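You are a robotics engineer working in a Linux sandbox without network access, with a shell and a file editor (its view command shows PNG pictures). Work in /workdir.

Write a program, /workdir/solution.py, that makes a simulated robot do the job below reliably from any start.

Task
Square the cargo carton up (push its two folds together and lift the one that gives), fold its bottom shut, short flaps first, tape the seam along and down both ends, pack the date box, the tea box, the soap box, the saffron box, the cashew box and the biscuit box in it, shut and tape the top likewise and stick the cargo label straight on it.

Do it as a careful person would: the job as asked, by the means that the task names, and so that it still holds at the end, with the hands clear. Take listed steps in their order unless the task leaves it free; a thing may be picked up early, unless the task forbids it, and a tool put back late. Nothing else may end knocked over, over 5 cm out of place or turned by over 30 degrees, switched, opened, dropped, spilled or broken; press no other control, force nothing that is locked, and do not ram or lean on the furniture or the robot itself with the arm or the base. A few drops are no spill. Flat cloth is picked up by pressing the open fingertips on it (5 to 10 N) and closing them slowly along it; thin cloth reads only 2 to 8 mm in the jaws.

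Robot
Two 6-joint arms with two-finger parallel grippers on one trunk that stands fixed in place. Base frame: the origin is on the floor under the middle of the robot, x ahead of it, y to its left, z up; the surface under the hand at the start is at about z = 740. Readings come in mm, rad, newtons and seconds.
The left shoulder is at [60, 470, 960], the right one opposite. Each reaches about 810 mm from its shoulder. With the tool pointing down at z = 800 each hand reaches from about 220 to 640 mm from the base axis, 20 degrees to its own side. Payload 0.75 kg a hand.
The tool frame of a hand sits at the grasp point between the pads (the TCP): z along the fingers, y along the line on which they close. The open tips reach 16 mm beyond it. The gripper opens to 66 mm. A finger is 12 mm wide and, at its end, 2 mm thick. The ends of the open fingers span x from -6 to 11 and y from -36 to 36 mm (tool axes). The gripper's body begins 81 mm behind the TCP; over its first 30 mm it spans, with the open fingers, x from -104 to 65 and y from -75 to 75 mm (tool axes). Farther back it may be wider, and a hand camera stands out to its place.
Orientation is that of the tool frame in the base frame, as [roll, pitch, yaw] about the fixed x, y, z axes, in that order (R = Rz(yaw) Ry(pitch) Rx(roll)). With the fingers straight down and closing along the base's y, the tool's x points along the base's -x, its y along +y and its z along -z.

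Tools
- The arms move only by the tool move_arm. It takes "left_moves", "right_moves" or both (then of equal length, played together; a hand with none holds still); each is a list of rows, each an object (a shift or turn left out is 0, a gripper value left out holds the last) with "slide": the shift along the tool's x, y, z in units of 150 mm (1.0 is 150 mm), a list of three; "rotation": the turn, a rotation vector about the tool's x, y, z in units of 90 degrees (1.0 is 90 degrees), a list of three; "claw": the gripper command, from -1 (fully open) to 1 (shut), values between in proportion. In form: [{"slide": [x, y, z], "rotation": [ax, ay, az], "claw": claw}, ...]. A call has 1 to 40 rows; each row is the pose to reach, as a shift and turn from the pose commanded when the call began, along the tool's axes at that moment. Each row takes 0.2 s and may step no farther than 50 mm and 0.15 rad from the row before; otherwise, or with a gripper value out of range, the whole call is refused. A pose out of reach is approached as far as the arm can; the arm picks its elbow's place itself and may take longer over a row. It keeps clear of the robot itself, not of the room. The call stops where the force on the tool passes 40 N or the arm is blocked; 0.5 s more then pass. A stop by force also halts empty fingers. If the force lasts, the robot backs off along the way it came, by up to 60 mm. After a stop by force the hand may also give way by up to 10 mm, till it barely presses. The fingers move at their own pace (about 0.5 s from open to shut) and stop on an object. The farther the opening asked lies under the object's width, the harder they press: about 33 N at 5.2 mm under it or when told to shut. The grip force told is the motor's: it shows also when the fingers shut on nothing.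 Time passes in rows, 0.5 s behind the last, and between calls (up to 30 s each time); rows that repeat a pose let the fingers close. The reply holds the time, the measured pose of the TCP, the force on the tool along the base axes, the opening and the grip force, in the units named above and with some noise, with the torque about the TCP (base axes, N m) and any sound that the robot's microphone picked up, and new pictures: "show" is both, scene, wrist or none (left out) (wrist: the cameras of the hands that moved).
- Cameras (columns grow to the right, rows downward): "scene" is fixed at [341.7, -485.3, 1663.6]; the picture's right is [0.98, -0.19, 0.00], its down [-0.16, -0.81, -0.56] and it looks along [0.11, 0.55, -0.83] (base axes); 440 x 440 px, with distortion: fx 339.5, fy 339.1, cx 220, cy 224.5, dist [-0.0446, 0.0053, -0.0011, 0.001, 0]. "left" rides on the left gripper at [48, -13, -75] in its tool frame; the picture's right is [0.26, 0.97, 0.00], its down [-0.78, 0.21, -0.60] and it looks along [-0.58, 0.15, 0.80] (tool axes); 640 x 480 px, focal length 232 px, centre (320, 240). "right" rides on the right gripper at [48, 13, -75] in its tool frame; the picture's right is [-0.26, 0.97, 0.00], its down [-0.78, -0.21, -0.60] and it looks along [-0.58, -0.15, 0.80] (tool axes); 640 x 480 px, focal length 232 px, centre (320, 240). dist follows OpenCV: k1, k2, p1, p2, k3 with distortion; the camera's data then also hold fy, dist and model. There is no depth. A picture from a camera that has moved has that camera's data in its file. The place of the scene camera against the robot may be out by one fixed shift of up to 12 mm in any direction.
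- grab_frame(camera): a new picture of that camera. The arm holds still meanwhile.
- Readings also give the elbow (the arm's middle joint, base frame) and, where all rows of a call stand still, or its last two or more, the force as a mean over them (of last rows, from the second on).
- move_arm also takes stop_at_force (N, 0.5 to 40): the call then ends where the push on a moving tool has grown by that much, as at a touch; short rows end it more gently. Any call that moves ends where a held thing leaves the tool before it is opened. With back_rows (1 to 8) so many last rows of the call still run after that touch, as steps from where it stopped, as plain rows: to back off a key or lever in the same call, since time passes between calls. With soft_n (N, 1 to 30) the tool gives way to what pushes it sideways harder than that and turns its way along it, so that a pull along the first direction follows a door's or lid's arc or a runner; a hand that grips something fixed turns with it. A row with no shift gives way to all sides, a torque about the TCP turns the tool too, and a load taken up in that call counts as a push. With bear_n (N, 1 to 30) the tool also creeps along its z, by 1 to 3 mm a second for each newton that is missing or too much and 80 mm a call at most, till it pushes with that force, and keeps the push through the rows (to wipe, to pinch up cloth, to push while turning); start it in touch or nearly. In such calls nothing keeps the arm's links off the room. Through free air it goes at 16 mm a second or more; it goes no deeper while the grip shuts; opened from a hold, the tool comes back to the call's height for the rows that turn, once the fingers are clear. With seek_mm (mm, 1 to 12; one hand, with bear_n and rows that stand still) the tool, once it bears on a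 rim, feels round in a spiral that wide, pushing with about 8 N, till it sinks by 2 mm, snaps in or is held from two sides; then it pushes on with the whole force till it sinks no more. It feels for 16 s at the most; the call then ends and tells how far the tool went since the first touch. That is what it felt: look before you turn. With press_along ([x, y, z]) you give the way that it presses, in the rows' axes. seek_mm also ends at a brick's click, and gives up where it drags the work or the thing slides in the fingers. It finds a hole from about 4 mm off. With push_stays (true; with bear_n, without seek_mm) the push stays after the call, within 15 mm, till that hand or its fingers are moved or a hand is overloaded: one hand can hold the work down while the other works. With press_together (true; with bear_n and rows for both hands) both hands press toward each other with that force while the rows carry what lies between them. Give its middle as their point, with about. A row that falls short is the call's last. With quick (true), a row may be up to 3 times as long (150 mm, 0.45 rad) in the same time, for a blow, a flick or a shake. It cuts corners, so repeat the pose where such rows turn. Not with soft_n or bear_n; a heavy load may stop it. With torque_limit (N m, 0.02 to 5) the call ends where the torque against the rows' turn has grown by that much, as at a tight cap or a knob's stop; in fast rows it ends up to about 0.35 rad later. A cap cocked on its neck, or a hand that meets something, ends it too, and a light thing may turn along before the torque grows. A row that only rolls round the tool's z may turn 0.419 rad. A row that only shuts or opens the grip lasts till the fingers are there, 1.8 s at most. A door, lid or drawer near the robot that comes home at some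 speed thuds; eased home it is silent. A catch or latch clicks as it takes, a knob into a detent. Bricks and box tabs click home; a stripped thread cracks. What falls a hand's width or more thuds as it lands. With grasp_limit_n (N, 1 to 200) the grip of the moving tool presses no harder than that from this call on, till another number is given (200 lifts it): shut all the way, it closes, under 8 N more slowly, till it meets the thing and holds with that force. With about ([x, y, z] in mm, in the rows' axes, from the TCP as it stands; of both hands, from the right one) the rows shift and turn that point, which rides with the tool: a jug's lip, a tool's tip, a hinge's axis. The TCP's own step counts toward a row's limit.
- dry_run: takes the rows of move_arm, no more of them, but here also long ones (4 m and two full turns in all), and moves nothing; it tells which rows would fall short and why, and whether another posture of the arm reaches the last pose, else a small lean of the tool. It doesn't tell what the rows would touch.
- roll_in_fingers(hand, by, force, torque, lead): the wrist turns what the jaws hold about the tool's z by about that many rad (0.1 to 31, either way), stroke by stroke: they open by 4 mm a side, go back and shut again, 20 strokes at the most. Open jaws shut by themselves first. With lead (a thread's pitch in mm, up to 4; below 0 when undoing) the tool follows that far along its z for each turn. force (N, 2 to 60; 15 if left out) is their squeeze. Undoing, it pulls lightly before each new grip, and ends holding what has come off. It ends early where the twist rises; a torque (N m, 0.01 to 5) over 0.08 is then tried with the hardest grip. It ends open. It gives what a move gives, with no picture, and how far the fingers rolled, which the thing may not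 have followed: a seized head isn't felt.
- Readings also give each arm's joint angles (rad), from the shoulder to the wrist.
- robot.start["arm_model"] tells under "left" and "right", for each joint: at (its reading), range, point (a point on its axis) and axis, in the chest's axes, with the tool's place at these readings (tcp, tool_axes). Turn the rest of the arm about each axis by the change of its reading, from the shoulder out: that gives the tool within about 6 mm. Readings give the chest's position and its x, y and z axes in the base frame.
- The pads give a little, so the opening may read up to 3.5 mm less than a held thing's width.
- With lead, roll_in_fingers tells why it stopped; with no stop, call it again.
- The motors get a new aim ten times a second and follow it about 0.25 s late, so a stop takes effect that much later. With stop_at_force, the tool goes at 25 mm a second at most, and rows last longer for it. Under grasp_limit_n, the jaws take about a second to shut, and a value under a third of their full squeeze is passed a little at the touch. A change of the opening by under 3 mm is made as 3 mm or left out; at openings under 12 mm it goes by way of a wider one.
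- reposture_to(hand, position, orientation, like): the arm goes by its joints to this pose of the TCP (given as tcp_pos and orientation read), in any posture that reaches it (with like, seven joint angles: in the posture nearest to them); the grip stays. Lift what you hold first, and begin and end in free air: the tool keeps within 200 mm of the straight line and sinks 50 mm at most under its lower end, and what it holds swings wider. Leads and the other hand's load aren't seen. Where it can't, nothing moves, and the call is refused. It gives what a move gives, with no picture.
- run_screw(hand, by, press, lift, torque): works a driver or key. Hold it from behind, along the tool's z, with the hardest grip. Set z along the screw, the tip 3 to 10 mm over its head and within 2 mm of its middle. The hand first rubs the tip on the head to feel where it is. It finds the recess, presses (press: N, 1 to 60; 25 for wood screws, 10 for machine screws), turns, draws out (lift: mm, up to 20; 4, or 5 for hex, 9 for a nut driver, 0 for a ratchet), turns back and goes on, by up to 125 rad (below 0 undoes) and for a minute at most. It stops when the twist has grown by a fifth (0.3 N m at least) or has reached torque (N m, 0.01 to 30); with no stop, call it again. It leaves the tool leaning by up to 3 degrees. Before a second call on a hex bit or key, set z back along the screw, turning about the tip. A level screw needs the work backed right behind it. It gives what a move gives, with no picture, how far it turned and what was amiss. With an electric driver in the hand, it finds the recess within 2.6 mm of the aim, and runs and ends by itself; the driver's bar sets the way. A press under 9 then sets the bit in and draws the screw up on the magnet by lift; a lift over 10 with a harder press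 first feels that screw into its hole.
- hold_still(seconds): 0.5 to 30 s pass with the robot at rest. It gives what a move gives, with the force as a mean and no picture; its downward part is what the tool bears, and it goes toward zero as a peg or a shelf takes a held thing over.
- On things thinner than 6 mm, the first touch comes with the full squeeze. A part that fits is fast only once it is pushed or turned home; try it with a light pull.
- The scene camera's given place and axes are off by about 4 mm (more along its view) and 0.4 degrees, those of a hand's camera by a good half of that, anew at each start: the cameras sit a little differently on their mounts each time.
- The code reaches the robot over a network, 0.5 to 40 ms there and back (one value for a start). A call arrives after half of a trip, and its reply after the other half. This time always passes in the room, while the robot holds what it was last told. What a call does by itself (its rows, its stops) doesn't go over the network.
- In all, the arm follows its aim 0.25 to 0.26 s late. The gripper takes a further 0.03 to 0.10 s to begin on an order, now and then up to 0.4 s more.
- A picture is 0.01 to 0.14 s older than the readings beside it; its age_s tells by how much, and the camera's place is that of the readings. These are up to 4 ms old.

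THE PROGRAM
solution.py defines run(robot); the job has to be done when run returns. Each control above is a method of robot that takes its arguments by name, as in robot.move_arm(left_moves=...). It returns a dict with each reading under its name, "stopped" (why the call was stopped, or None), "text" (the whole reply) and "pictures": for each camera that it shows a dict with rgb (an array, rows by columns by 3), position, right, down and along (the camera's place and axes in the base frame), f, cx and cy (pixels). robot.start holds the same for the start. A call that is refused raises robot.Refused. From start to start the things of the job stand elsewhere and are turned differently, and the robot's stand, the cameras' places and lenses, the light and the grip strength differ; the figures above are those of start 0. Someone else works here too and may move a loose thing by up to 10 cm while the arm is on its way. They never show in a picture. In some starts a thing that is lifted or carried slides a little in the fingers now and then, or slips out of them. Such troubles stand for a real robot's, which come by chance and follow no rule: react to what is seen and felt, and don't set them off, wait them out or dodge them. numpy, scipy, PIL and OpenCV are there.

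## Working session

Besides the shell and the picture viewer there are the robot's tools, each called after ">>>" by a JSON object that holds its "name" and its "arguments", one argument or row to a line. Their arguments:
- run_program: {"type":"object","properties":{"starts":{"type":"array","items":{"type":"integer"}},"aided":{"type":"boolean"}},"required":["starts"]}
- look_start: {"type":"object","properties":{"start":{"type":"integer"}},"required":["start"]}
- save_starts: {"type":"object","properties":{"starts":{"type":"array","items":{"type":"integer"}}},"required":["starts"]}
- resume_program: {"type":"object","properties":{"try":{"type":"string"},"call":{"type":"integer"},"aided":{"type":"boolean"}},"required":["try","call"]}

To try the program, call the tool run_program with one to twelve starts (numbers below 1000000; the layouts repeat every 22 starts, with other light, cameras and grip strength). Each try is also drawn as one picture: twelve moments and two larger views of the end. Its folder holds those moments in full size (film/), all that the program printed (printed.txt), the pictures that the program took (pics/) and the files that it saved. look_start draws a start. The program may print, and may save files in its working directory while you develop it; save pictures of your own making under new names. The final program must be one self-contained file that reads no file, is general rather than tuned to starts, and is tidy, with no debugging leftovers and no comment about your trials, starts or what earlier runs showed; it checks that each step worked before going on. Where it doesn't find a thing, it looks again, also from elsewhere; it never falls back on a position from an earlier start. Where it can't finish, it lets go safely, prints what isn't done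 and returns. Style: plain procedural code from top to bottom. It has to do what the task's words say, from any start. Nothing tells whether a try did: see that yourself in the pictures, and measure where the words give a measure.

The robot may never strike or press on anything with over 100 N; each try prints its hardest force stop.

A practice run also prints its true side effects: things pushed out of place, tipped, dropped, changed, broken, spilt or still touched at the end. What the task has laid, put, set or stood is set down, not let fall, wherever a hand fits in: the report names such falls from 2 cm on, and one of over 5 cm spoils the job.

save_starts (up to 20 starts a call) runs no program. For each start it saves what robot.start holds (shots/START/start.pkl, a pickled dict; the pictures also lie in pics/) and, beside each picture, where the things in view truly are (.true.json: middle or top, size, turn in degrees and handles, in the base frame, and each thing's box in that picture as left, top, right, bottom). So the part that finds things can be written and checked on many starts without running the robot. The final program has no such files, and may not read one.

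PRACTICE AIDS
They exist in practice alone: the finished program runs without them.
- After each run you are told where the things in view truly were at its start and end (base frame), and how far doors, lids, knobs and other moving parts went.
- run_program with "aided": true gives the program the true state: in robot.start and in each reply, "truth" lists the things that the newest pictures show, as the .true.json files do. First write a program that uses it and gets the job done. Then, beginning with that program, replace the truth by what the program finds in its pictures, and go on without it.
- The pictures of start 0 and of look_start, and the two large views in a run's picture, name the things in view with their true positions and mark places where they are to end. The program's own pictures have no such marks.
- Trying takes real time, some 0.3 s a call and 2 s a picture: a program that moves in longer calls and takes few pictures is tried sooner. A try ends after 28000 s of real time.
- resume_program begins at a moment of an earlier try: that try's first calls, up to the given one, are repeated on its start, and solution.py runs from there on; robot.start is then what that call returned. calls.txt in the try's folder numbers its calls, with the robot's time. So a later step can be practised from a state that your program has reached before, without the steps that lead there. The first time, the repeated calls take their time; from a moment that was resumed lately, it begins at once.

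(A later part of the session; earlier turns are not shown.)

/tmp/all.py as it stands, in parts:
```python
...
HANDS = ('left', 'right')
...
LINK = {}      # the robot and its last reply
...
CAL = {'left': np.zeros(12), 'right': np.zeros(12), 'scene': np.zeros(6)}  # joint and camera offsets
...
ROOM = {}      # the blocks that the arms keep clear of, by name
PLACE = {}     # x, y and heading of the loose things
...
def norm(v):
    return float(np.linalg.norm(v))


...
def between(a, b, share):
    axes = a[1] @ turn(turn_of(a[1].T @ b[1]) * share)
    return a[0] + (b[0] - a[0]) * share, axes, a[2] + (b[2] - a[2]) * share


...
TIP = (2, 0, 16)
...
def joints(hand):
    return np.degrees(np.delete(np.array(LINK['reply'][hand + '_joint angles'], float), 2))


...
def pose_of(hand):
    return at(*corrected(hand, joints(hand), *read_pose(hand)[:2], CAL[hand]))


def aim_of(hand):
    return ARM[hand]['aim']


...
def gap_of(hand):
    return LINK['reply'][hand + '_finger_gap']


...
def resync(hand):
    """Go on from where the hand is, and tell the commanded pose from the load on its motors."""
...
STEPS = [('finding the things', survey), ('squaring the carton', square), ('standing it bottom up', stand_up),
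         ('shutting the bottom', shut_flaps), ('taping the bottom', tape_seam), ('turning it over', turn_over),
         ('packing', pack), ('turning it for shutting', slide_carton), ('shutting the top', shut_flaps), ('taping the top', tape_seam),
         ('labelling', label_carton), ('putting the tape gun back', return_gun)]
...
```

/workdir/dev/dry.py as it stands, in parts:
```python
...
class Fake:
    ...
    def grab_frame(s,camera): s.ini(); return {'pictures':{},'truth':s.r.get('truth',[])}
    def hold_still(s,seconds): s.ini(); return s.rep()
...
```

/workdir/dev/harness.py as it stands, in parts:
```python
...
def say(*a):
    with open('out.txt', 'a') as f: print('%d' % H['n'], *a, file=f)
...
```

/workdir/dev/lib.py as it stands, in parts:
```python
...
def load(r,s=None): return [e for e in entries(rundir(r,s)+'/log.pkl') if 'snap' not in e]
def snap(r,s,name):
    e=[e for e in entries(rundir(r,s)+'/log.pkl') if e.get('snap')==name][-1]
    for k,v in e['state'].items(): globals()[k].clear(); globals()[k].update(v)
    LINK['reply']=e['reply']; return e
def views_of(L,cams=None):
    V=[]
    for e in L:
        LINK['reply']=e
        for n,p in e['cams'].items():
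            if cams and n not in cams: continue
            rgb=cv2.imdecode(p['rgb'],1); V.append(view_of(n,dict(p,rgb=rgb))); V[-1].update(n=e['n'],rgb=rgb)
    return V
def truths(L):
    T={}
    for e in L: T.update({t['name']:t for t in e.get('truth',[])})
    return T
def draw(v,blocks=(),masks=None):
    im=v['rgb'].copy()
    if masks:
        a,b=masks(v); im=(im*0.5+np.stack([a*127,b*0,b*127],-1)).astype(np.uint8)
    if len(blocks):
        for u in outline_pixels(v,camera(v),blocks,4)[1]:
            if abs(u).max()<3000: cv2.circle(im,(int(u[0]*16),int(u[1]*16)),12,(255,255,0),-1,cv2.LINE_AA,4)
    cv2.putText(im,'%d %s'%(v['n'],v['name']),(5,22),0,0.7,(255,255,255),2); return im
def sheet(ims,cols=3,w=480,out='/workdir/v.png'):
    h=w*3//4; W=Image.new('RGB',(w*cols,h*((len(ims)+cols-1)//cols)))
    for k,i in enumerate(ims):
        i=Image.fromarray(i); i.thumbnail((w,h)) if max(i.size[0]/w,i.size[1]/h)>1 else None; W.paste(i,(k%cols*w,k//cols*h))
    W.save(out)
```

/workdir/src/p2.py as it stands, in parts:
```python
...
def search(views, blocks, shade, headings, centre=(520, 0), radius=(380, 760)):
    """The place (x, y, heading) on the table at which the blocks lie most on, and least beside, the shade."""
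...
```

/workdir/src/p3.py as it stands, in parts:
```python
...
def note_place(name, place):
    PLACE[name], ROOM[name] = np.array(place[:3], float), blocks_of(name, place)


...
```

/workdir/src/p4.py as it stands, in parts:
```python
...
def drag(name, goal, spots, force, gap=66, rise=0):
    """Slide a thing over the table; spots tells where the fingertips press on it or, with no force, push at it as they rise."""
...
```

View /workdir/v.png

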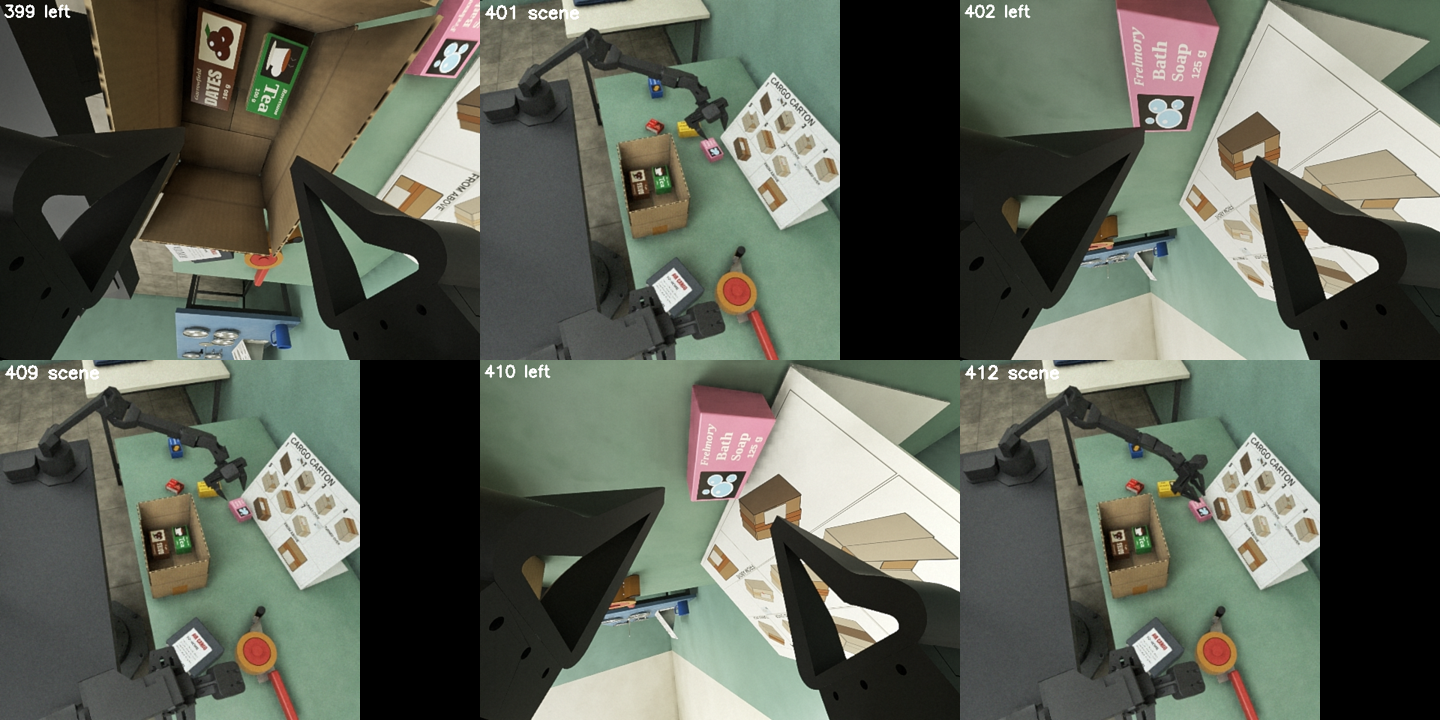

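```bash
cd /workdir; grep -n 'BOXES =' -A3 src/p2.py; cat > /tmp/a.py <<'E'
exec(open('/workdir/dev/lib.py').read())
L=load('097',110)
snap('097',110,'pack')
print(PLACE)
for e in L:
    if 402<=e['n']<=406:
        LINK['reply']=e
        p,R,_=pose_of('left'); g=gap_of('left')
        print(e['n'],p,[p+R@[2,s*g/2,16] for s in (-1,1)],[ (t['middle'] if 'middle' in t else t) for t in e.get('truth',[]) if 'soap' in t['name']])
E
python3 /tmp/a.py; grep -E 'soap' runs/097_start110/out.txt | head -5 | cut -c1-200; cat dev/b.sh; cat dev/x2.py
```

```text
242:BOXES = {'date': (100, 55, 36), 'tea': (90, 52, 40), 'soap': (85, 52, 30),
243-         'saffron': (60, 45, 22), 'cashew': (85, 50, 38), 'biscuit': (95, 48, 35)}
244-LABEL_HEIGHT = 75.0
245-LABEL = [block((0, 0, LABEL_HEIGHT), np.eye(3), (57, 38, 0.2))]
{'carton': array([402. ,   5.7,  86.5]), 'leaflet': array([747.3,   5.2,   5.7]), 'gun': array([ 550.3, -354.3,   92.2]), 'label': array([ 363.8, -311.3,   24.6]), 'date': array([355., 338., 105.]), 'tea': array([361.2, 493.3,  89.5]), 'soap': array([666. , 159.6,  98.4]), 'saffron': array([488.1, 331.5, 134.2]), 'cashew': array([613.4, 277.6, 173.4]), 'biscuit': array([540.9, 546.3,  86.6]), 'carton at first': array([433.2, 102.6,  16.8]), 'gun at first': array([ 710.9, -356.9,   92.1])}
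402 [666.2 170.3 838.4] [array([641.6, 161.2, 812.8]), array([702.8, 170.3, 835.4])] [{'name': 'soap box', 'centre': [657.0, 161.0, 755.0], 'size': [85.0, 52.0, 30.0], 'yaw': 98.0, 'tilt': 0, 'foot_top_z': [740.0, 770.0]}]
403 [662.5 165.4 798.4] [array([637.8, 156.1, 772.9]), array([699. , 165.1, 795.7])] [{'name': 'soap box', 'centre': [658.0, 160.0, 755.0], 'size': [85.0, 52.0, 30.0], 'yaw': 98.0, 'tilt': 0, 'foot_top_z': [740.0, 770.0]}]
404 [671.9 158.8 798.6] [array([648.4, 148.7, 772.5]), array([708.5, 158.6, 797.2])] [{'name': 'soap box', 'centre': [669.0, 153.0, 755.0], 'size': [85.0, 52.0, 30.0], 'yaw': 100.0, 'tilt': 0, 'foot_top_z': [740.0, 770.0]}]
405 [665.9 153.6 786.1] [array([672.2, 148.5, 772.2]), array([672.2, 148.5, 772.2])] [{'name': 'soap box', 'centre': [694.0, 152.0, 755.0], 'size': [85.0, 52.0, 30.0], 'yaw': 98.0, 'tilt': 0, 'foot_top_z': [740.0, 770.0]}]
406 [662.  155.7 773.9] [array([637.6, 146.8, 747.9]), array([698.6, 154.6, 771.7])] [{'name': 'soap box', 'centre': [691.0, 152.0, 755.0], 'size': [85.0, 52.0, 30.0], 'yaw': 97.0, 'tilt': 0, 'foot_top_z': [740.0, 770.0]}]
410 locate soap [693.  152.5  99.2] off 31 err [-2.2  3.5  0.2] calls 0
410 drag soap [693.  152.5  99.2] [593.  152.5  99.2]
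415 locate soap [693.1 151.3  99.4] off 1 err [-2.   2.3  0.4] calls 2
424 locate soap [693.4 151.7  99.4] off 100 err [-1.7  2.7  0.4] calls 2
424 drag soap [693.4 151.7  99.4] [593.4 151.7  99.4]
#!/bin/bash
# usage: b.sh 'SHOW={..};RESUME=(..);STOP=..' [extra files] : builds the dev solution
cd /workdir; o="$1"; shift
{ cat src/p?.py; cat dev/harness.py; echo "SHOW={};RESUME=None;STOP=None;EXP={}"; [ -f dev/probes.py ] && cat dev/probes.py; echo "$o"; for f in "$@"; do cat $f; done; } > solution.py
python3 -m py_compile solution.py
# emulated slips: DROPS = list of (text in where(), number of the occurrence)
DICE = {}
def emulate(hand, path):
    k = max(1, int(len(path) * DICE['d'].uniform(0.22, 0.95))); n = min(len(path), k + 3); held = ARM[hand]['held']; ARM[hand]['held'] = held[:0]
    play({hand: path[:n]}, {hand: ([None] * k + [66] * 3)[:n]}); grip(hand, 66); grip(hand, 0); ARM[hand]['held'] = held
    say('!! DROP', where(), k, len(path), path[k - 1][0]); resync(hand); return False
def due(hand):
    if 'd' not in DICE:
        DICE['d'] = np.random.default_rng(int(abs(LINK['robot'].start['right_tcp_pos'][0] * 1e3 + LINK['robot'].start['left_tcp_pos'][2] * 10))); DICE['plan'] = PLAN(DICE['d']); DICE['count'] = {}
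    if not len(ARM[hand]['held']) or gap_of(hand) < 0.4: return False
    f = [x.name for x in traceback.extract_stack() if x.name in DICE['plan']]
    if not f: return False
    DICE['count'][f[-1]] = DICE['count'].get(f[-1], 0) + 1
    return DICE['count'][f[-1]] in DICE['plan'][f[-1]]
_travel, _glide = travel, glide
def travel(hand, *poses, gap=None):
    if due(hand): return emulate(hand, route(hand, best_run(hand, poses)[1][0], gap_of(hand)))
    return _travel(hand, *poses, gap=gap)
def glide(hand, *poses, **k):
    if len(poses) == 9 and 'carry_by_flap' in where() and due(hand):
        st = [aim_of(hand)] + list(poses)
        return emulate(hand, [between(a, b, (i + 1) / n) for a, b in zip(st, st[1:]) for n in [steps_between(a, b, 10, 5.7)] for i in range(n)])
    return _glide(hand, *poses, **k)
```

```bash
cd /workdir; cat > /tmp/a.py <<'E'
exec(open('/workdir/dev/lib.py').read())
L=load('097',110)
snap('097',110,'pack')
for e in L:
    if 416<=e['n']<=420 or 430<=e['n']<=434:
        LINK['reply']=e
        p,R,_=pose_of('left'); g=gap_of('left')
        print(e['n'],p,R[:,2]*100,[p+R@[2,s*g/2,16] for s in (-1,1)],e['left_wrist_force'],e['left_moment'],np.degrees(e['left_joint angles']))
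V=views_of([e for e in L if 413<=e['n']<=423])
print([(v['n'],v['name']) for v in V])
sheet([draw(v) for v in V][:6],3,480)
E
python3 /tmp/a.py; grep -h 'drag \(date\|tea\|soap\|saffron\|cashew\|biscuit\)' runs/0[6-9]*/out.txt | wc -l;  grep 'drag \(date\|tea\|soap\|saffron\|cashew\|biscuit\)' -A3 runs/0[6-9]*/out.txt | grep -E 'drag|locate' | cut -c6-110 | head -50
```

```text
416 [681.6 163.2 823. ] [ 51.5 -54.8 -65.9] [array([680.1, 147. , 811. ]), array([697.8, 163.8, 810.9])] [-0.1, 0.7, 1.9] [0.02, 0.02, -0.12] [ 19.4  55.2   0.   59.5  49.1  28.2 -60.7]
417 [686.2 161.1 794.6] [ 52.6 -55.4 -64.6] [array([684.9, 144.8, 782.7]), array([702.5, 161.6, 782.7])] [-3.4, 0.9, 2.3] [0.0, 0.04, -0.03] [ 19.4  59.3   0.   57.8  54.7  25.9 -66.4]
418 [686.5 159.8 786.2] [ 53.1 -56.2 -63.4] [array([685.2, 143.3, 774.5]), array([703. , 160.1, 774.5])] [0.2, 0.4, 9.5] [-0.1, -0.08, 0.04] [ 19.4  60.4   0.   57.7  58.3  25.1 -70.3]
419 [584.  159.1 795. ] [ 52.5 -55.7 -64.3] [array([582.6, 142.8, 783.2]), array([600.4, 159.5, 783.2])] [2.0, -1.4, -3.3] [-0.09, -0.04, -0.05] [  24.    43.3    0.    91.8  103.    17.2 -114.8]
420 [583.7 160.2 851.9] [ 52.7 -56.1 -63.8] [array([582.4, 143.8, 840.2]), array([600.1, 160.6, 840.1])] [1.8, -1.4, -2.3] [0.0, 0.02, 0.02] [ 23.9  36.    0.   92.5  81.6  17.6 -92.4]
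430 [684.2 161.4 828.8] [ 52.2 -55.4 -64.8] [array([683.1, 145.3, 816.9]), array([700.3, 161.6, 816.9])] [-1.4, 0.2, 1.2] [-0.01, 0.02, -0.01] [ 19.5  55.1   0.   58.9  49.7  28.1 -61.4]
431 [687.7 158.5 795.3] [ 52.1 -56.1 -64.3] [array([686.5, 142.4, 783.5]), array([703.9, 158.5, 783.5])] [-4.3, 0.8, 3.3] [0.0, 0.02, -0.02] [ 19.5  59.9   0.   56.5  54.3  26.6 -66.3]
432 [686.8 159.6 786.1] [ 53.  -56.1 -63.5] [array([685.8, 143.4, 774.4]), array([703. , 159.7, 774.4])] [-1.0, 1.5, 10.8] [-0.09, -0.05, 0.06] [ 19.4  60.5   0.   57.5  57.9  25.2 -69.9]
433 [585.  160.1 792.3] [ 52.5 -55.9 -64.2] [array([583.9, 143.9, 780.5]), array([601.1, 160.2, 780.4])] [2.5, -1.8, -3.3] [0.03, 0.0, -0.01] [  23.9   43.7    0.    91.7  104.1   17.4 -116.1]
434 [584. 161. 854.] [ 53.  -55.8 -63.8] [array([583. , 144.8, 842.3]), array([600.1, 161.2, 842.2])] [3.3, -2.4, -1.4] [0.04, 0.0, 0.04] [ 23.8  35.7   0.   92.6  80.6  17.4 -91.4]
[(413, 'left'), (415, 'left'), (421, 'scene'), (422, 'left')]
21
084_start0/out.txt:266 drag soap [655.  110.9  98.2] [625.  140.9 128.2]
084_start0/out.txt-275 locate soap [627.  135.9 111.9] off 17 err [-3.4 -0.1  2.9] calls 0
085_start9/out.txt:278 drag saffron [666.4 223.1  64.2] [606.4 223.1  94.2]
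085_start9/out.txt-287 locate saffron [607.1 227.6  80.3] off 15 err [-3.3  3.6  0.3] calls 0
086_start10/out.txt:356 drag biscuit [463.9 369.7 173.3] [433.9 279.7 203.3]
086_start10/out.txt-365 locate biscuit [436.4 282.6 186.4] off 17 err [ 0.3  1.9 -0.6] calls 0
086_start16/out.txt:276 drag soap [462.5 301.3   8.5] [462.5 391.3   8.5]
086_start16/out.txt-282 locate soap [461.4 302.8   7.7] off 2 err [-1.   0.8  0.7] calls 2
086_start16/out.txt-282 NEED drag/drag/need:1847 a pose is out of reach
086_start17/out.txt:364 drag biscuit [685.6 343.3  82.2] [715.6 433.3 112.2]
086_start17/out.txt-369 locate biscuit [685.3 343.7  82.3] off 0 err [-4.5  6.1  0.3] calls 2
086_start17/out.txt-375 locate biscuit [715.1 428.7 101.5] off 12 err [-2.7  3.1  7.5] calls 0
086_start17/out.txt-379 locate biscuit [713.1 432.1  95.2] off 7 err [-4.7  6.5  1.2] calls 2
086_start17/out.txt:384 drag biscuit [713.1 432.1  95.2] [653.1 462.1 125.2]
086_start17/out.txt-387 locate biscuit [747.  435.7  90.8] off 34 err [-6.8  7.1  1.8] calls 0
086_start17/out.txt:387 drag biscuit [747.  435.7  90.8] [657.  465.7 120.8]
086_start17/out.txt-396 locate biscuit [659.3 454.6 104.3] off 20 err [-7.5 -0.9  0.3] calls 0
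086_start17/out.txt-400 locate biscuit [660.8 458.6 102.2] off 5 err [-6.   3.1 -1.8] calls 2
088_start38/out.txt:318 drag biscuit [743.5 388.5  65.1] [683.5 388.5  35.1]
088_start38/out.txt-321 locate biscuit [742.8 391.9  63.9] off 4 err [-5.9  3.3 -2.1] calls 0
088_start38/out.txt-327 locate biscuit [684.8 390.9  50. ] off 15 err [-6.9  2.3 -1. ] calls 0
089_start38/out.txt:323 drag biscuit [755.4 382.5  67.7] [635.4 402.5  67.7]
089_start44/out.txt:291 drag soap [691.6 153.4  94.4] [591.6 173.4  94.4]
089_start44/out.txt-296 locate soap [692.  151.8  94.5] off 2 err [-3.   2.4  0.5] calls 2
089_start44/out.txt-300 !! take_box/drag/drag:1087 None left hand out of reach, approached as far as the 
089_start44/out.txt-303 locate soap [690.2 150.4  94.2] off 101 err [-4.8  1.   0.2] calls 0
089_start44/out.txt:303 drag soap [690.2 150.4  94.2] [590.2 170.4  94.2]
089_start44/out.txt-308 locate soap [692.2 152.3  94.4] off 3 err [-2.8  2.9  0.4] calls 2
089_start44/out.txt-312 !! take_box/drag/drag:1087 None left hand out of reach, approached as far as the 
089_start44/out.txt-317 locate soap [692.3 151.8  94.4] off 104 err [-2.7  2.4  0.4] calls 2
089_start44/out.txt:317 drag soap [692.3 151.8  94.4] [592.3 171.8  94.4]
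089_start44/out.txt-322 locate soap [692.1 151.6  94.5] off 0 err [-2.9  2.2  0.5] calls 2
089_start44/out.txt-331 locate soap [593.4 172.9  95. ] off 2 err [-1.6  2.4  1. ] calls 2
091_start74/out.txt:356 drag cashew [704.5 289.7  92. ] [624.5 309.7  92. ]
096_start96/out.txt:308 drag cashew [704.5 289.7  91.1] [624.5 309.7  91.1]
096_start97/out.txt:273 drag saffron [669.1 220.7  66.4] [569.1 260.7  66.4]
097_start110/out.txt:410 drag soap [693.  152.5  99.2] [593.  152.5  99.2]
097_start110/out.txt-415 locate soap [693.1 151.3  99.4] off 1 err [-2.   2.3  0.4] calls 2
097_start110/out.txt-424 locate soap [693.4 151.7  99.4] off 100 err [-1.7  2.7  0.4] calls 2
097_start110/out.txt:424 drag soap [693.4 151.7  99.4] [593.4 151.7  99.4]
097_start110/out.txt-429 locate soap [693.6 151.4  99.5] off 0 err [-1.5  2.4  0.5] calls 2
097_start110/out.txt-438 locate soap [693.3 151.7  99.3] off 100 err [-0.8  2.7  0.3] calls 2
097_start110/out.txt:438 drag soap [693.3 151.7  99.3] [593.3 151.7  99.3]
097_start110/out.txt-443 locate soap [693.6 151.6  99.6] off 0 err [-0.5  2.6  0.6] calls 2
097_start110/out.txt-452 locate soap [693.2 151.3  99.4] off 100 err [-0.9  2.3  0.4] calls 2
097_start110/out.txt:452 drag soap [693.2 151.3  99.4] [593.2 151.3  99.4]
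097_start110/out.txt-457 locate soap [692.8 151.3  99.4] off 0 err [-1.3  2.3  0.4] calls 2
097_start110/out.txt-466 locate soap [693.5 151.6  99.5] off 100 err [-0.6  2.6  0.5] calls 2
097_start110/out.txt:466 drag soap [693.5 151.6  99.5] [593.5 151.6  99.5]
097_start110/out.txt-471 locate soap [693.5 151.2  99.5] off 0 err [-0.6  2.2  0.5] calls 2
```

View /workdir/v.png

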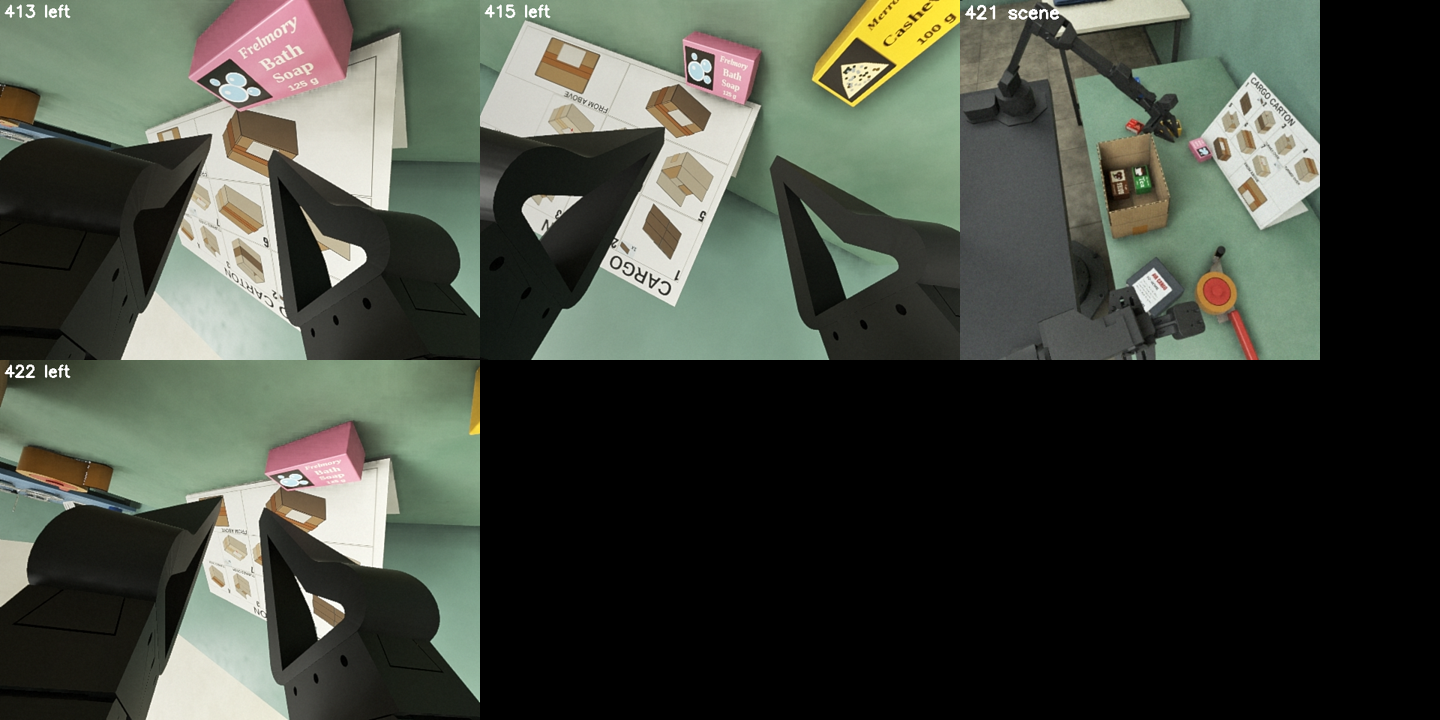

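```bash
cd /workdir; cat dev/harness.py; cat /tmp/plan.py; ls runs | tail -3; ls -t /workdir | head -20
```

```text
# ================================================================ DEV HARNESS
import pickle, sys, time, glob, traceback, copy
np.set_printoptions(precision=1, suppress=True, linewidth=220)
H = {'n': 0, 'stage': '', 'truth': {}, 'fresh': {}, 'gauge': np.zeros(3), 'clock': 0}
STD = ('mean force', 'stops so far', 'stopped in row', 'tcp_pos', 'orientation', 'wrist_force', 'moment', 'finger_gap', 'finger_force', 'joint angles', 'elbow', 'joints allow', 'chest', 'clock')
STATE = ('ARM', 'CAL', 'CAST', 'ROOM', 'PLACE', 'LIE', 'CARTON', 'GUN')
SKIP = ('play', 'glide', 'glide_both', 'grip', 'call', 'where', '<listcomp>', '<lambda>', 'run', '<module>', 'wait', 'shoot', 'say', 'wrapped', 'record', 'roll')
def where():
    st = [f for f in traceback.extract_stack()[:-1] if f.filename == traceback.extract_stack()[-1].filename and f.name not in SKIP]
    return '/'.join(f.name for f in st[-3:]) + (':%d' % st[-1].lineno if st else '')
def say(*a):
    with open('out.txt', 'a') as f: print('%d' % H['n'], *a, file=f)
def dump(e):
    with open('log.pkl', 'ab') as f: pickle.dump(e, f)
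def record(name, r, k):
    for t in r.get('truth', []): H['truth'][t['name']] = t; H['fresh'][t['name']] = H['n']
    e = {x: v for x, v in r.items() if x != 'pictures'}
    e['cams'] = {c: dict(p, rgb=cv2.imencode('.png', p['rgb'], [cv2.IMWRITE_PNG_COMPRESSION, 1])[1]) for c, p in r.get('pictures', {}).items()}
    e.update(n=H['n'], call=name, tag=where(), stage=H['stage'], cal=dict(CAL), aim={h: ARM[h].get('aim') for h in ARM}, held={h: ARM[h].get('held') for h in ARM}, carton=copy.deepcopy(CARTON), gun=copy.deepcopy(GUN), place=copy.deepcopy(PLACE), moved=[h for h in HANDS if h + '_moves' in k])
    if 'clock' not in e:
        e.update({x: v for x, v in LINK['reply'].items() if x.startswith(('left_', 'right_', 'clock'))})
    H['clock'] = e['clock']; dump(e)
    extra = [l for l in r.get('text', '').split('\n') if l and not any(s in l for s in STD)] if name != 'grab_frame' and name != 'start' else []
    if extra and not all('rip' in x for x in extra) or r.get('stopped'): say('!!', e['tag'], r.get('stopped'), ' | '.join(extra)[:230])
class Proxy:
    def __init__(s, robot): s.robot = robot; s.start = robot.start; s.Refused = robot.Refused
    def __getattr__(s, name):
        def call(**k):
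            if name == 'move_arm' and 'show' not in k:
                w = where()
                for key, cams in SHOW.items():
                    if key in w or key == H['stage']: k['show'] = cams
            try: r = getattr(s.robot, name)(**k)
            except s.Refused as e:
                say('REFUSED', where(), e); raise
            H['n'] += 1; record(name, r, k); return r
        return call
_need = need
def need(condition, trouble):
    if not condition: say('NEED', where(), trouble)
    _need(condition, trouble)
def snapshot(name):
    dump({'snap': name, 'n': H['n'], 'state': copy.deepcopy({k: globals()[k] for k in STATE}), 'H': copy.deepcopy(H), 'reply': {k: v for k, v in LINK['reply'].items() if k != 'pictures'}})
def entries(path):
    with open(path, 'rb') as f:
        while True:
            try: yield pickle.load(f)
            except EOFError: return
def staged(name, step):
    def wrapped():
        H['stage'] = name; say('==', name, '%.0f s' % H['clock']); snapshot(name); t = time.process_time()
        if name == STOP: raise KeyboardInterrupt
        try: step()
        except RuntimeError: raise
        except Exception: say(traceback.format_exc()[-700:]); raise
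    return wrapped
_run = run
def run(robot):
    STEPS[:] = list(zip('survey square stand shut1 tape1 flip pack slide shut2 tape2 label home'.split(), [s for _, s in STEPS]))
    robot = Proxy(robot); LINK['reply'] = robot.start
    if RESUME:
        e = [e for e in entries(glob.glob('/workdir/runs/%s*/log.pkl' % RESUME[0])[0]) if e.get('snap') == RESUME[1]][-1]
        for k in STATE: globals()[k].update(e['state'].get(k, {}))
        H.update(e['H']); robot.start = e['reply']; del STEPS[:[n for n, _ in STEPS].index(RESUME[1])]
    else:
        record('start', robot.start, {})
        for k in EXP:
            if norm(np.array(pickle.load(open('/workdir/shots/%d/start.pkl' % k, 'rb'))['right_tcp_pos']) - robot.start['right_tcp_pos']) < 1.5: EXP[k]()
    STEPS[:] = [(n, staged(n, s)) for n, s in STEPS]
    try: _run(robot)
    except KeyboardInterrupt: pass
    say('== end %.0f s, cpu %.0f' % (H['clock'], time.process_time())); snapshot('end')
PLAN=lambda d:{'lay_box':[1,5,7]}; STOP='slide'
097_start110
097_start111
097_start112
v.png
runs
__pycache__
solution.py
src_095
src
dev
src_091
src_089
src_088
src_085
m2.png
m1.png
shots
pics
start0
```

```bash
cd /workdir; cat > /tmp/pr.py <<'E'
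def probe():
    LINK['reply'] = LINK['robot'].hold_still(seconds=0.5)
    for h in HANDS: resync(h)
    for n in ('date', 'tea'): ROOM.pop(n)
    note_place('soap', np.array([693, 152.5, 99.2]))
    global glide_both
    _gb = glide_both
    def gb(stations, gaps=None, step=12, free=False):
        if step != 8: return _gb(stations, gaps, step, free)
        a, b = aim_of('left'), stations[0]['left']
        for k in range(1, 6):
            _gb([{'left': between(a, b, k / 5)}], step=step)
            r = LINK['robot'].grab_frame(camera='scene')
            p, R, _ = pose_of('left'); say('tip', p + R @ TIP, LINK['reply']['left_wrist_force'], joints('left'), [t['centre'] for t in r['truth'] if 'soap' in t['name']])
        return _gb(stations[1:], gaps, step, free)
    drag('soap', PLACE['soap'] + [-100, 0, 0], {'left': (0, 0, 30)}, 5, 24)
    glide_both = gb
    drag('soap', PLACE['soap'] + [-100, 0, 0], {'left': (0, 0, 30)}, 5, 24)
    glide_both = _gb
    if PLACE['soap'][0] > 660: drag('soap', PLACE['soap'] + [-100, 0, 0], {'left': (0, 0, 30)}, 9, 24)
    raise KeyboardInterrupt
STEPS[6] = ('pack', probe)
E
dev/b.sh "RESUME=('097_start110','pack')" /tmp/pr.py
```

```text
(no output)
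```

>>> {"name": "resume_program", "arguments": {
  "try": "097_start110",
  "call": 410,
  "aided": true
}}

```text
start 110: the program ran to its end; ended at 975 s after 53 calls; force stops 0; side effects: none; picture: runs/098_start110/film.png
truly, at the start (base frame, mm): cargo carton middle [427.0, 107.0, 742.0], turned -73.0 degrees; date box middle [347.0, 339.0, 758.0], turned -76.0 degrees; cargo carton inside top [385.0, 94.0, 828.0], turned -73.0 degrees; tea box middle [352.0, 494.0, 760.0], turned -90.0 degrees; soap box middle [657.0, 161.0, 755.0], turned 98.0 degrees; saffron box middle [480.0, 331.0, 751.0], turned -47.0 degrees; cashew box middle [605.0, 279.0, 759.0], turned 175.0 degrees; biscuit box middle [533.0, 547.0, 757.0], turned 87.0 degrees; cargo label middle [360.0, -310.0, 815.0], turned -65.0 degrees; cargo carton front bottom flap middle [338.0, 80.0, 742.0], turned to 0.0 degrees (shut 90.0, open 0.0); cargo carton back bottom flap middle [387.0, -83.0, 752.0], turned to 0.0 degrees (shut 90.0, open 0.0); cargo carton left bottom flap middle [331.0, 115.0, 749.0], turned to 0.0 degrees (shut 90.0, open 0.0); cargo carton back wall middle [477.0, -55.0, 752.0], turned to 178.0 degrees (shut 90.0, open 0.0); cargo carton left wall middle [417.0, 141.0, 749.0], turned to 2.0 degrees (shut 90.0, open 0.0); cargo carton left top flap middle [503.0, 167.0, 749.0], turned to 0.0 degrees (shut 90.0, open 0.0); cargo carton front top flap middle [517.0, 135.0, 742.0], turned to 0.0 degrees (shut 90.0, open 0.0)
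truly, at the end (base frame, mm): cargo carton middle [483.0, 10.0, 792.0], turned -93.0 degrees; date box middle [362.0, 70.0, 765.0], turned 87.0 degrees; cargo carton inside top [396.0, 14.0, 748.0], turned -93.0 degrees; tea box middle [441.0, 69.0, 767.0], turned -94.0 degrees; soap box middle [689.0, 153.0, 755.0], turned 99.0 degrees; saffron box middle [480.0, 331.0, 751.0], turned -47.0 degrees; cashew box middle [605.0, 279.0, 759.0], turned 175.0 degrees; biscuit box middle [533.0, 547.0, 757.0], turned 87.0 degrees; cargo label middle [360.0, -310.0, 815.0], turned -65.0 degrees; cargo carton left top flap middle [401.0, 133.0, 882.0], turned to -0.0 degrees (shut 90.0, open 0.0); cargo carton front top flap middle [482.0, 10.0, 886.0], turned to 1.2 degrees (shut 90.0, open 0.0); cargo carton left wall middle [401.0, 133.0, 792.0], turned to 87.7 degrees (shut 90.0, open 0.0); leaflet middle [837.0, 24.0, 873.0], turned -82.0 degrees; label feeder middle [383.0, -299.0, 777.0], turned -65.0 degrees; cargo carton left bottom flap middle [401.0, 90.0, 746.0], turned to 89.9 degrees (shut 90.0, open 0.0); cargo carton front bottom flap middle [440.0, 12.0, 742.0], turned to 90.2 degrees (shut 90.0, open 0.0)
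truly, parts that move: cargo carton front bottom flap turns from 90 (shut) to 0 (open) degrees: 0 at the start, -1.5 to 90.3 on the way, 90.2 at the end; cargo carton back bottom flap turns from 90 (shut) to 0 (open) degrees: 0 at the start, -2.4 to 90.3 on the way, 90.2 at the end; cargo carton left bottom flap turns from 90 (shut) to 0 (open) degrees: 0 at the start, 0 to 114.4 on the way, 89.9 at the end; cargo carton back wall turns from 90 (shut) to 0 (open) degrees: 178 at the start, 45 to 178 on the way, 92.3 at the end; cargo carton left wall turns from 90 (shut) to 0 (open) degrees: 2 at the start, 2 to 135 on the way, 87.7 at the end; cargo carton left top flap turns from 90 (shut) to 0 (open) degrees: 0 at the start, 0 to 0 on the way, -0 at the end; cargo carton front top flap turns from 90 (shut) to 0 (open) degrees: 0 at the start, 0 to 8.6 on the way, 1.2 at the end; cargo carton back top flap turns from 90 (shut) to 0 (open) degrees: 0 at the start, -4.1 to 0.8 on the way, 0.6 at the end
```

```bash
cd /workdir; cut -c1-200 runs/098_start110/out.txt; python3 dev/v.py 098 110 0 2000 soap | cut -c1-150 | tail -32
```

```text
336 == pack 770 s
337 drag soap [693.  152.5  99.2] [593.  152.5  99.2]
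342 locate soap [693.7 151.1  99.5] off 2 err [-1.4  2.1  0.5] calls 2
351 locate soap [693.6 150.9  99.5] off 101 err [-1.5  1.9  0.5] calls 2
351 drag soap [693.6 150.9  99.5] [593.6 150.9  99.5]
356 locate soap [693.2 151.2  99.5] off 1 err [-1.9  2.2  0.5] calls 2
361 tip [685.  149.  774.4] [3.4, -1.4, 4.9] [ 20.1  58.6  61.3  60.9  23.5 -73.2] [[689.0, 153.0, 755.0]]
363 tip [673.8 148.4 774.3] [3.9, -0.7, 3.7] [ 20.6  56.6  65.7  65.7  22.  -78.6] [[689.0, 153.0, 755.0]]
365 tip [663.8 148.3 774.2] [3.1, -1.6, 4.9] [ 21.   54.9  69.4  70.5  20.8 -83.4] [[689.0, 153.0, 755.0]]
367 tip [647.1 151.  761.8] [3.4, -1.3, -2.0] [ 21.3  53.7  73.8  75.3  20.1 -88.4] [[689.0, 153.0, 755.0]]
369 tip [634.7 150.1 754.8] [5.2, -0.8, -2.9] [ 21.9  52.9  77.1  80.5  19.2 -93.6] [[689.0, 153.0, 755.0]]
375 locate soap [693.6 151.2  99.4] off 100 err [-1.5  2.2  0.4] calls 2
375 drag soap [693.6 151.2  99.4] [593.6 151.2  99.4]
380 locate soap [693.9 151.   99.5] off 0 err [-1.2  2.   0.5] calls 2
389 locate soap [693.6 151.5  99.4] off 100 err [-1.5  2.5  0.4] calls 2
389 == end 975 s, cpu 17
337 probe:2147 C=(483 10 792) y-93 t90 soap box=(689 153 755) y99 t0 ft=1 w=88 lb=90 fb=90
338 travel:481 L(-2 2 -4) F(1 -0 0) g30
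341 travel:481 L(4 -1 -5) F(5 -1 -0) g66
343 travel:481 L(-3 2 -10) F(-1 -0 2) g24
344 drag:1098 L(-0 0 -1) F(-5 1 2) g24
345 drag:1099 L(1 -0 4) F(0 0 7) g24
346 drag:1100 L(-1 -0 0) F(2 -2 -3) g24 bb=90
347 drag:1101 L(-2 0 -0) F(1 -2 -2) g24
350 travel:481 L(0 0 1) F(-6 2 -0) g66
352 travel:481 L(3 -1 4) F(-2 0 2) g27
355 travel:481 L(-1 -1 -4) F(5 -2 0) g66
357 travel:481 L(-1 1 -1) F(-2 0 1) g26
358 gb:2154 L(2 -1 2) F(-4 1 2) g24
359 gb:2154 L(2 0 4) F(-2 0 12) g24
360 gb:2157 L(1 -2 4) F(3 -1 5) g24
362 gb:2157 L(0 -2 4) F(4 -1 4) g24
364 gb:2157 L(0 -3 4) F(3 -2 5) g24
366 gb:2157 L(-6 0 -8) F(3 -1 -2) g24
368 gb:2157 L(-9 -1 -15) F(5 -1 -3) g24
370 gb:2160 L(-0 1 -1) F(1 -2 -2) g24
371 gb:2154 L(1 1 1) F(2 -2 -3) g24
374 travel:481 L(-1 1 0) F(-4 2 -0) g66
376 travel:481 L(2 -1 4) F(-0 0 0) g29
379 travel:481 L(1 1 -0) F(3 -0 -0) g66
381 travel:481 L(-4 -1 -6) F(-2 0 0) g24
382 drag:1098 L(-1 -1 -0) F(-5 1 1) g24
383 drag:1099 L(1 -0 5) F(1 -0 11) g24
384 drag:1100 L(1 1 -0) F(3 -2 -3) g24
385 drag:1101 L(0 1 -1) F(1 -2 -3) g24
388 travel:481 L(-2 1 2) F(-5 2 -0) g66
```

```bash
cd /workdir; cat > /tmp/a.py <<'E'
exec(open('/workdir/dev/lib.py').read())
import re
for f in sorted(glob.glob('/workdir/runs/0[89]*/out.txt')):
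    t=open(f).read()
    if not re.search('drag (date|tea|soap|saffron|cashew|biscuit)',t): continue
    r,s=f.split('/')[-2].split('_start')
    L=load(r,int(s))
    for i,e in enumerate(L):
        if 'take_box' in e['tag'] and 'drag' in e['tag'] and e['call']=='move_arm' and L[i-1]['tag']!=e['tag'] and 'drag' in L[i-1]['tag'] and 'drag' in L[i-2]['tag'] and 'drag' not in L[i-3]['tag'].split('/')[-1]:
            p=L[i-1]; LINK['reply']=p; CAL.update(p['cal']); P,R,_=pose_of('left')
            def box(k):
                for j in (range(k,len(L)) if k>=i else range(k,0,-1)):
                    T=[t for t in L[j].get('truth',[]) if 'box' in t['name'] and t['name']==nm]
                    if T: return T[0]['centre']
            T=truths(L[:i]); nm=min([n for n in T if n.endswith('box')],key=lambda n:norm(np.array(T[n]['centre'][:2])-P[:2]))
            print(r,s,e['n'],nm,'tilt %.0f'%np.degrees(np.arccos(-R[2,2])),'roll %.1f'%np.degrees(R[2,1]),'gap',p['left_finger_gap'],p['left_wrist_force'],box(i-1),box(i+2))
E
python3 /tmp/a.py
```

```text
084 0 270 soap box tilt 35 roll 0.1 gap 26.8 [-1.9, 0.3, 0.3] [651.0, 108.0, 755.0] [623.0, 137.0, 755.0]
085 9 282 saffron box tilt 25 roll 0.1 gap 24.1 [0.7, 0.1, 1.4] [665.0, 215.0, 751.0] [605.0, 219.0, 751.0]
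086 10 360 biscuit box tilt 10 roll 0.2 gap 33.1 [-3.3, 1.2, 0.0] [467.0, 370.0, 757.0] [439.0, 284.0, 757.0]
086 17 372 biscuit box tilt 25 roll -0.0 gap 65.8 [2.6, 0.4, 6.7] [684.0, 335.0, 757.0] [713.0, 423.0, 757.0]
086 17 391 biscuit box tilt 34 roll -0.2 gap 23.8 [-2.3, 0.2, 1.6] [749.0, 426.0, 757.0] [662.0, 453.0, 757.0]
088 38 322 biscuit box tilt 35 roll -0.0 gap 23.9 [7.8, -0.8, -1.2] [736.0, 389.0, 757.0] [679.0, 389.0, 757.0]
088 38 323 biscuit box tilt 34 roll -0.2 gap 23.9 [-2.3, 0.2, 1.1] [736.0, 389.0, 757.0] [679.0, 389.0, 757.0]
088 38 324 biscuit box tilt 35 roll 0.1 gap 23.9 [0.8, 0.0, 7.5] [735.0, 389.0, 757.0] [679.0, 389.0, 757.0]
089 38 327 biscuit box tilt 35 roll 0.1 gap 23.9 [-6.7, 0.7, 0.7] [746.0, 383.0, 757.0] [628.0, 401.0, 757.0]
089 38 328 biscuit box tilt 35 roll 0.0 gap 23.9 [0.9, 0.2, 1.5] [746.0, 383.0, 757.0] [628.0, 401.0, 757.0]
089 38 329 biscuit box tilt 35 roll 0.0 gap 23.9 [1.7, -1.6, 10.3] [746.0, 383.0, 757.0] [628.0, 401.0, 757.0]
089 44 299 soap box tilt 50 roll -0.3 gap 23.7 [-3.9, 1.7, 2.1] [687.0, 152.0, 755.0] [687.0, 152.0, 755.0]
089 44 300 soap box tilt 50 roll -0.2 gap 23.7 [2.3, 0.2, 7.7] [687.0, 152.0, 755.0] [687.0, 152.0, 755.0]
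089 44 311 soap box tilt 50 roll -0.1 gap 23.7 [-4.4, 2.1, 1.9] [687.0, 152.0, 755.0] [687.0, 152.0, 755.0]
089 44 312 soap box tilt 50 roll -0.2 gap 23.7 [1.4, -0.2, 7.6] [687.0, 152.0, 755.0] [687.0, 152.0, 755.0]
089 44 325 soap box tilt 34 roll 0.3 gap 23.1 [-5.2, 2.7, 1.2] [687.0, 152.0, 755.0] [587.0, 173.0, 755.0]
089 44 326 soap box tilt 35 roll -0.0 gap 23.0 [1.0, -0.1, 6.5] [687.0, 152.0, 755.0] [587.0, 173.0, 755.0]
091 74 360 cashew box tilt 30 roll 0.3 gap 24.0 [-4.1, 0.9, 0.3] [701.0, 287.0, 759.0] [623.0, 306.0, 759.0]
091 74 361 cashew box tilt 30 roll -0.3 gap 24.0 [0.0, -1.8, 0.5] [701.0, 287.0, 759.0] [623.0, 306.0, 759.0]
091 74 362 cashew box tilt 30 roll -0.0 gap 24.0 [0.2, -0.5, 6.0] [702.0, 287.0, 759.0] [623.0, 306.0, 759.0]
096 96 312 cashew box tilt 30 roll -0.2 gap 24.1 [-6.1, 1.7, -0.4] [700.0, 288.0, 759.0] [622.0, 308.0, 759.0]
096 96 313 cashew box tilt 30 roll 0.1 gap 24.1 [0.0, 0.1, 0.7] [700.0, 288.0, 759.0] [622.0, 308.0, 759.0]
096 96 314 cashew box tilt 30 roll 0.0 gap 24.1 [0.0, 0.3, 6.5] [700.0, 288.0, 759.0] [622.0, 308.0, 759.0]
096 97 277 saffron box tilt 25 roll 0.3 gap 23.8 [0.7, 0.6, 1.3] [665.0, 215.0, 751.0] [565.0, 257.0, 751.0]
096 97 278 saffron box tilt 25 roll -0.0 gap 23.8 [0.6, 0.5, 0.6] [665.0, 215.0, 751.0] [565.0, 257.0, 751.0]
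096 97 279 saffron box tilt 24 roll -0.1 gap 23.8 [-1.7, 0.6, 6.3] [664.0, 215.0, 751.0] [565.0, 257.0, 751.0]
097 110 419 soap box tilt 51 roll -0.1 gap 24.4 [0.2, 0.4, 9.5] [689.0, 153.0, 755.0] [689.0, 153.0, 755.0]
097 110 433 soap box tilt 51 roll -0.1 gap 23.7 [-1.0, 1.5, 10.8] [689.0, 153.0, 755.0] [688.0, 153.0, 755.0]
097 110 447 soap box tilt 51 roll 0.1 gap 23.9 [-1.0, -0.1, 9.3] [688.0, 153.0, 755.0] [688.0, 153.0, 755.0]
097 110 461 soap box tilt 50 roll -0.1 gap 24.4 [0.9, -0.9, 9.9] [688.0, 153.0, 755.0] [688.0, 153.0, 755.0]
097 110 475 soap box tilt 51 roll 0.1 gap 24.1 [-2.3, 0.5, 9.6] [688.0, 153.0, 755.0] [688.0, 153.0, 755.0]
097 110 489 soap box tilt 50 roll 0.3 gap 24.1 [-1.4, -0.8, 10.7] [688.0, 153.0, 755.0] [688.0, 153.0, 755.0]
```

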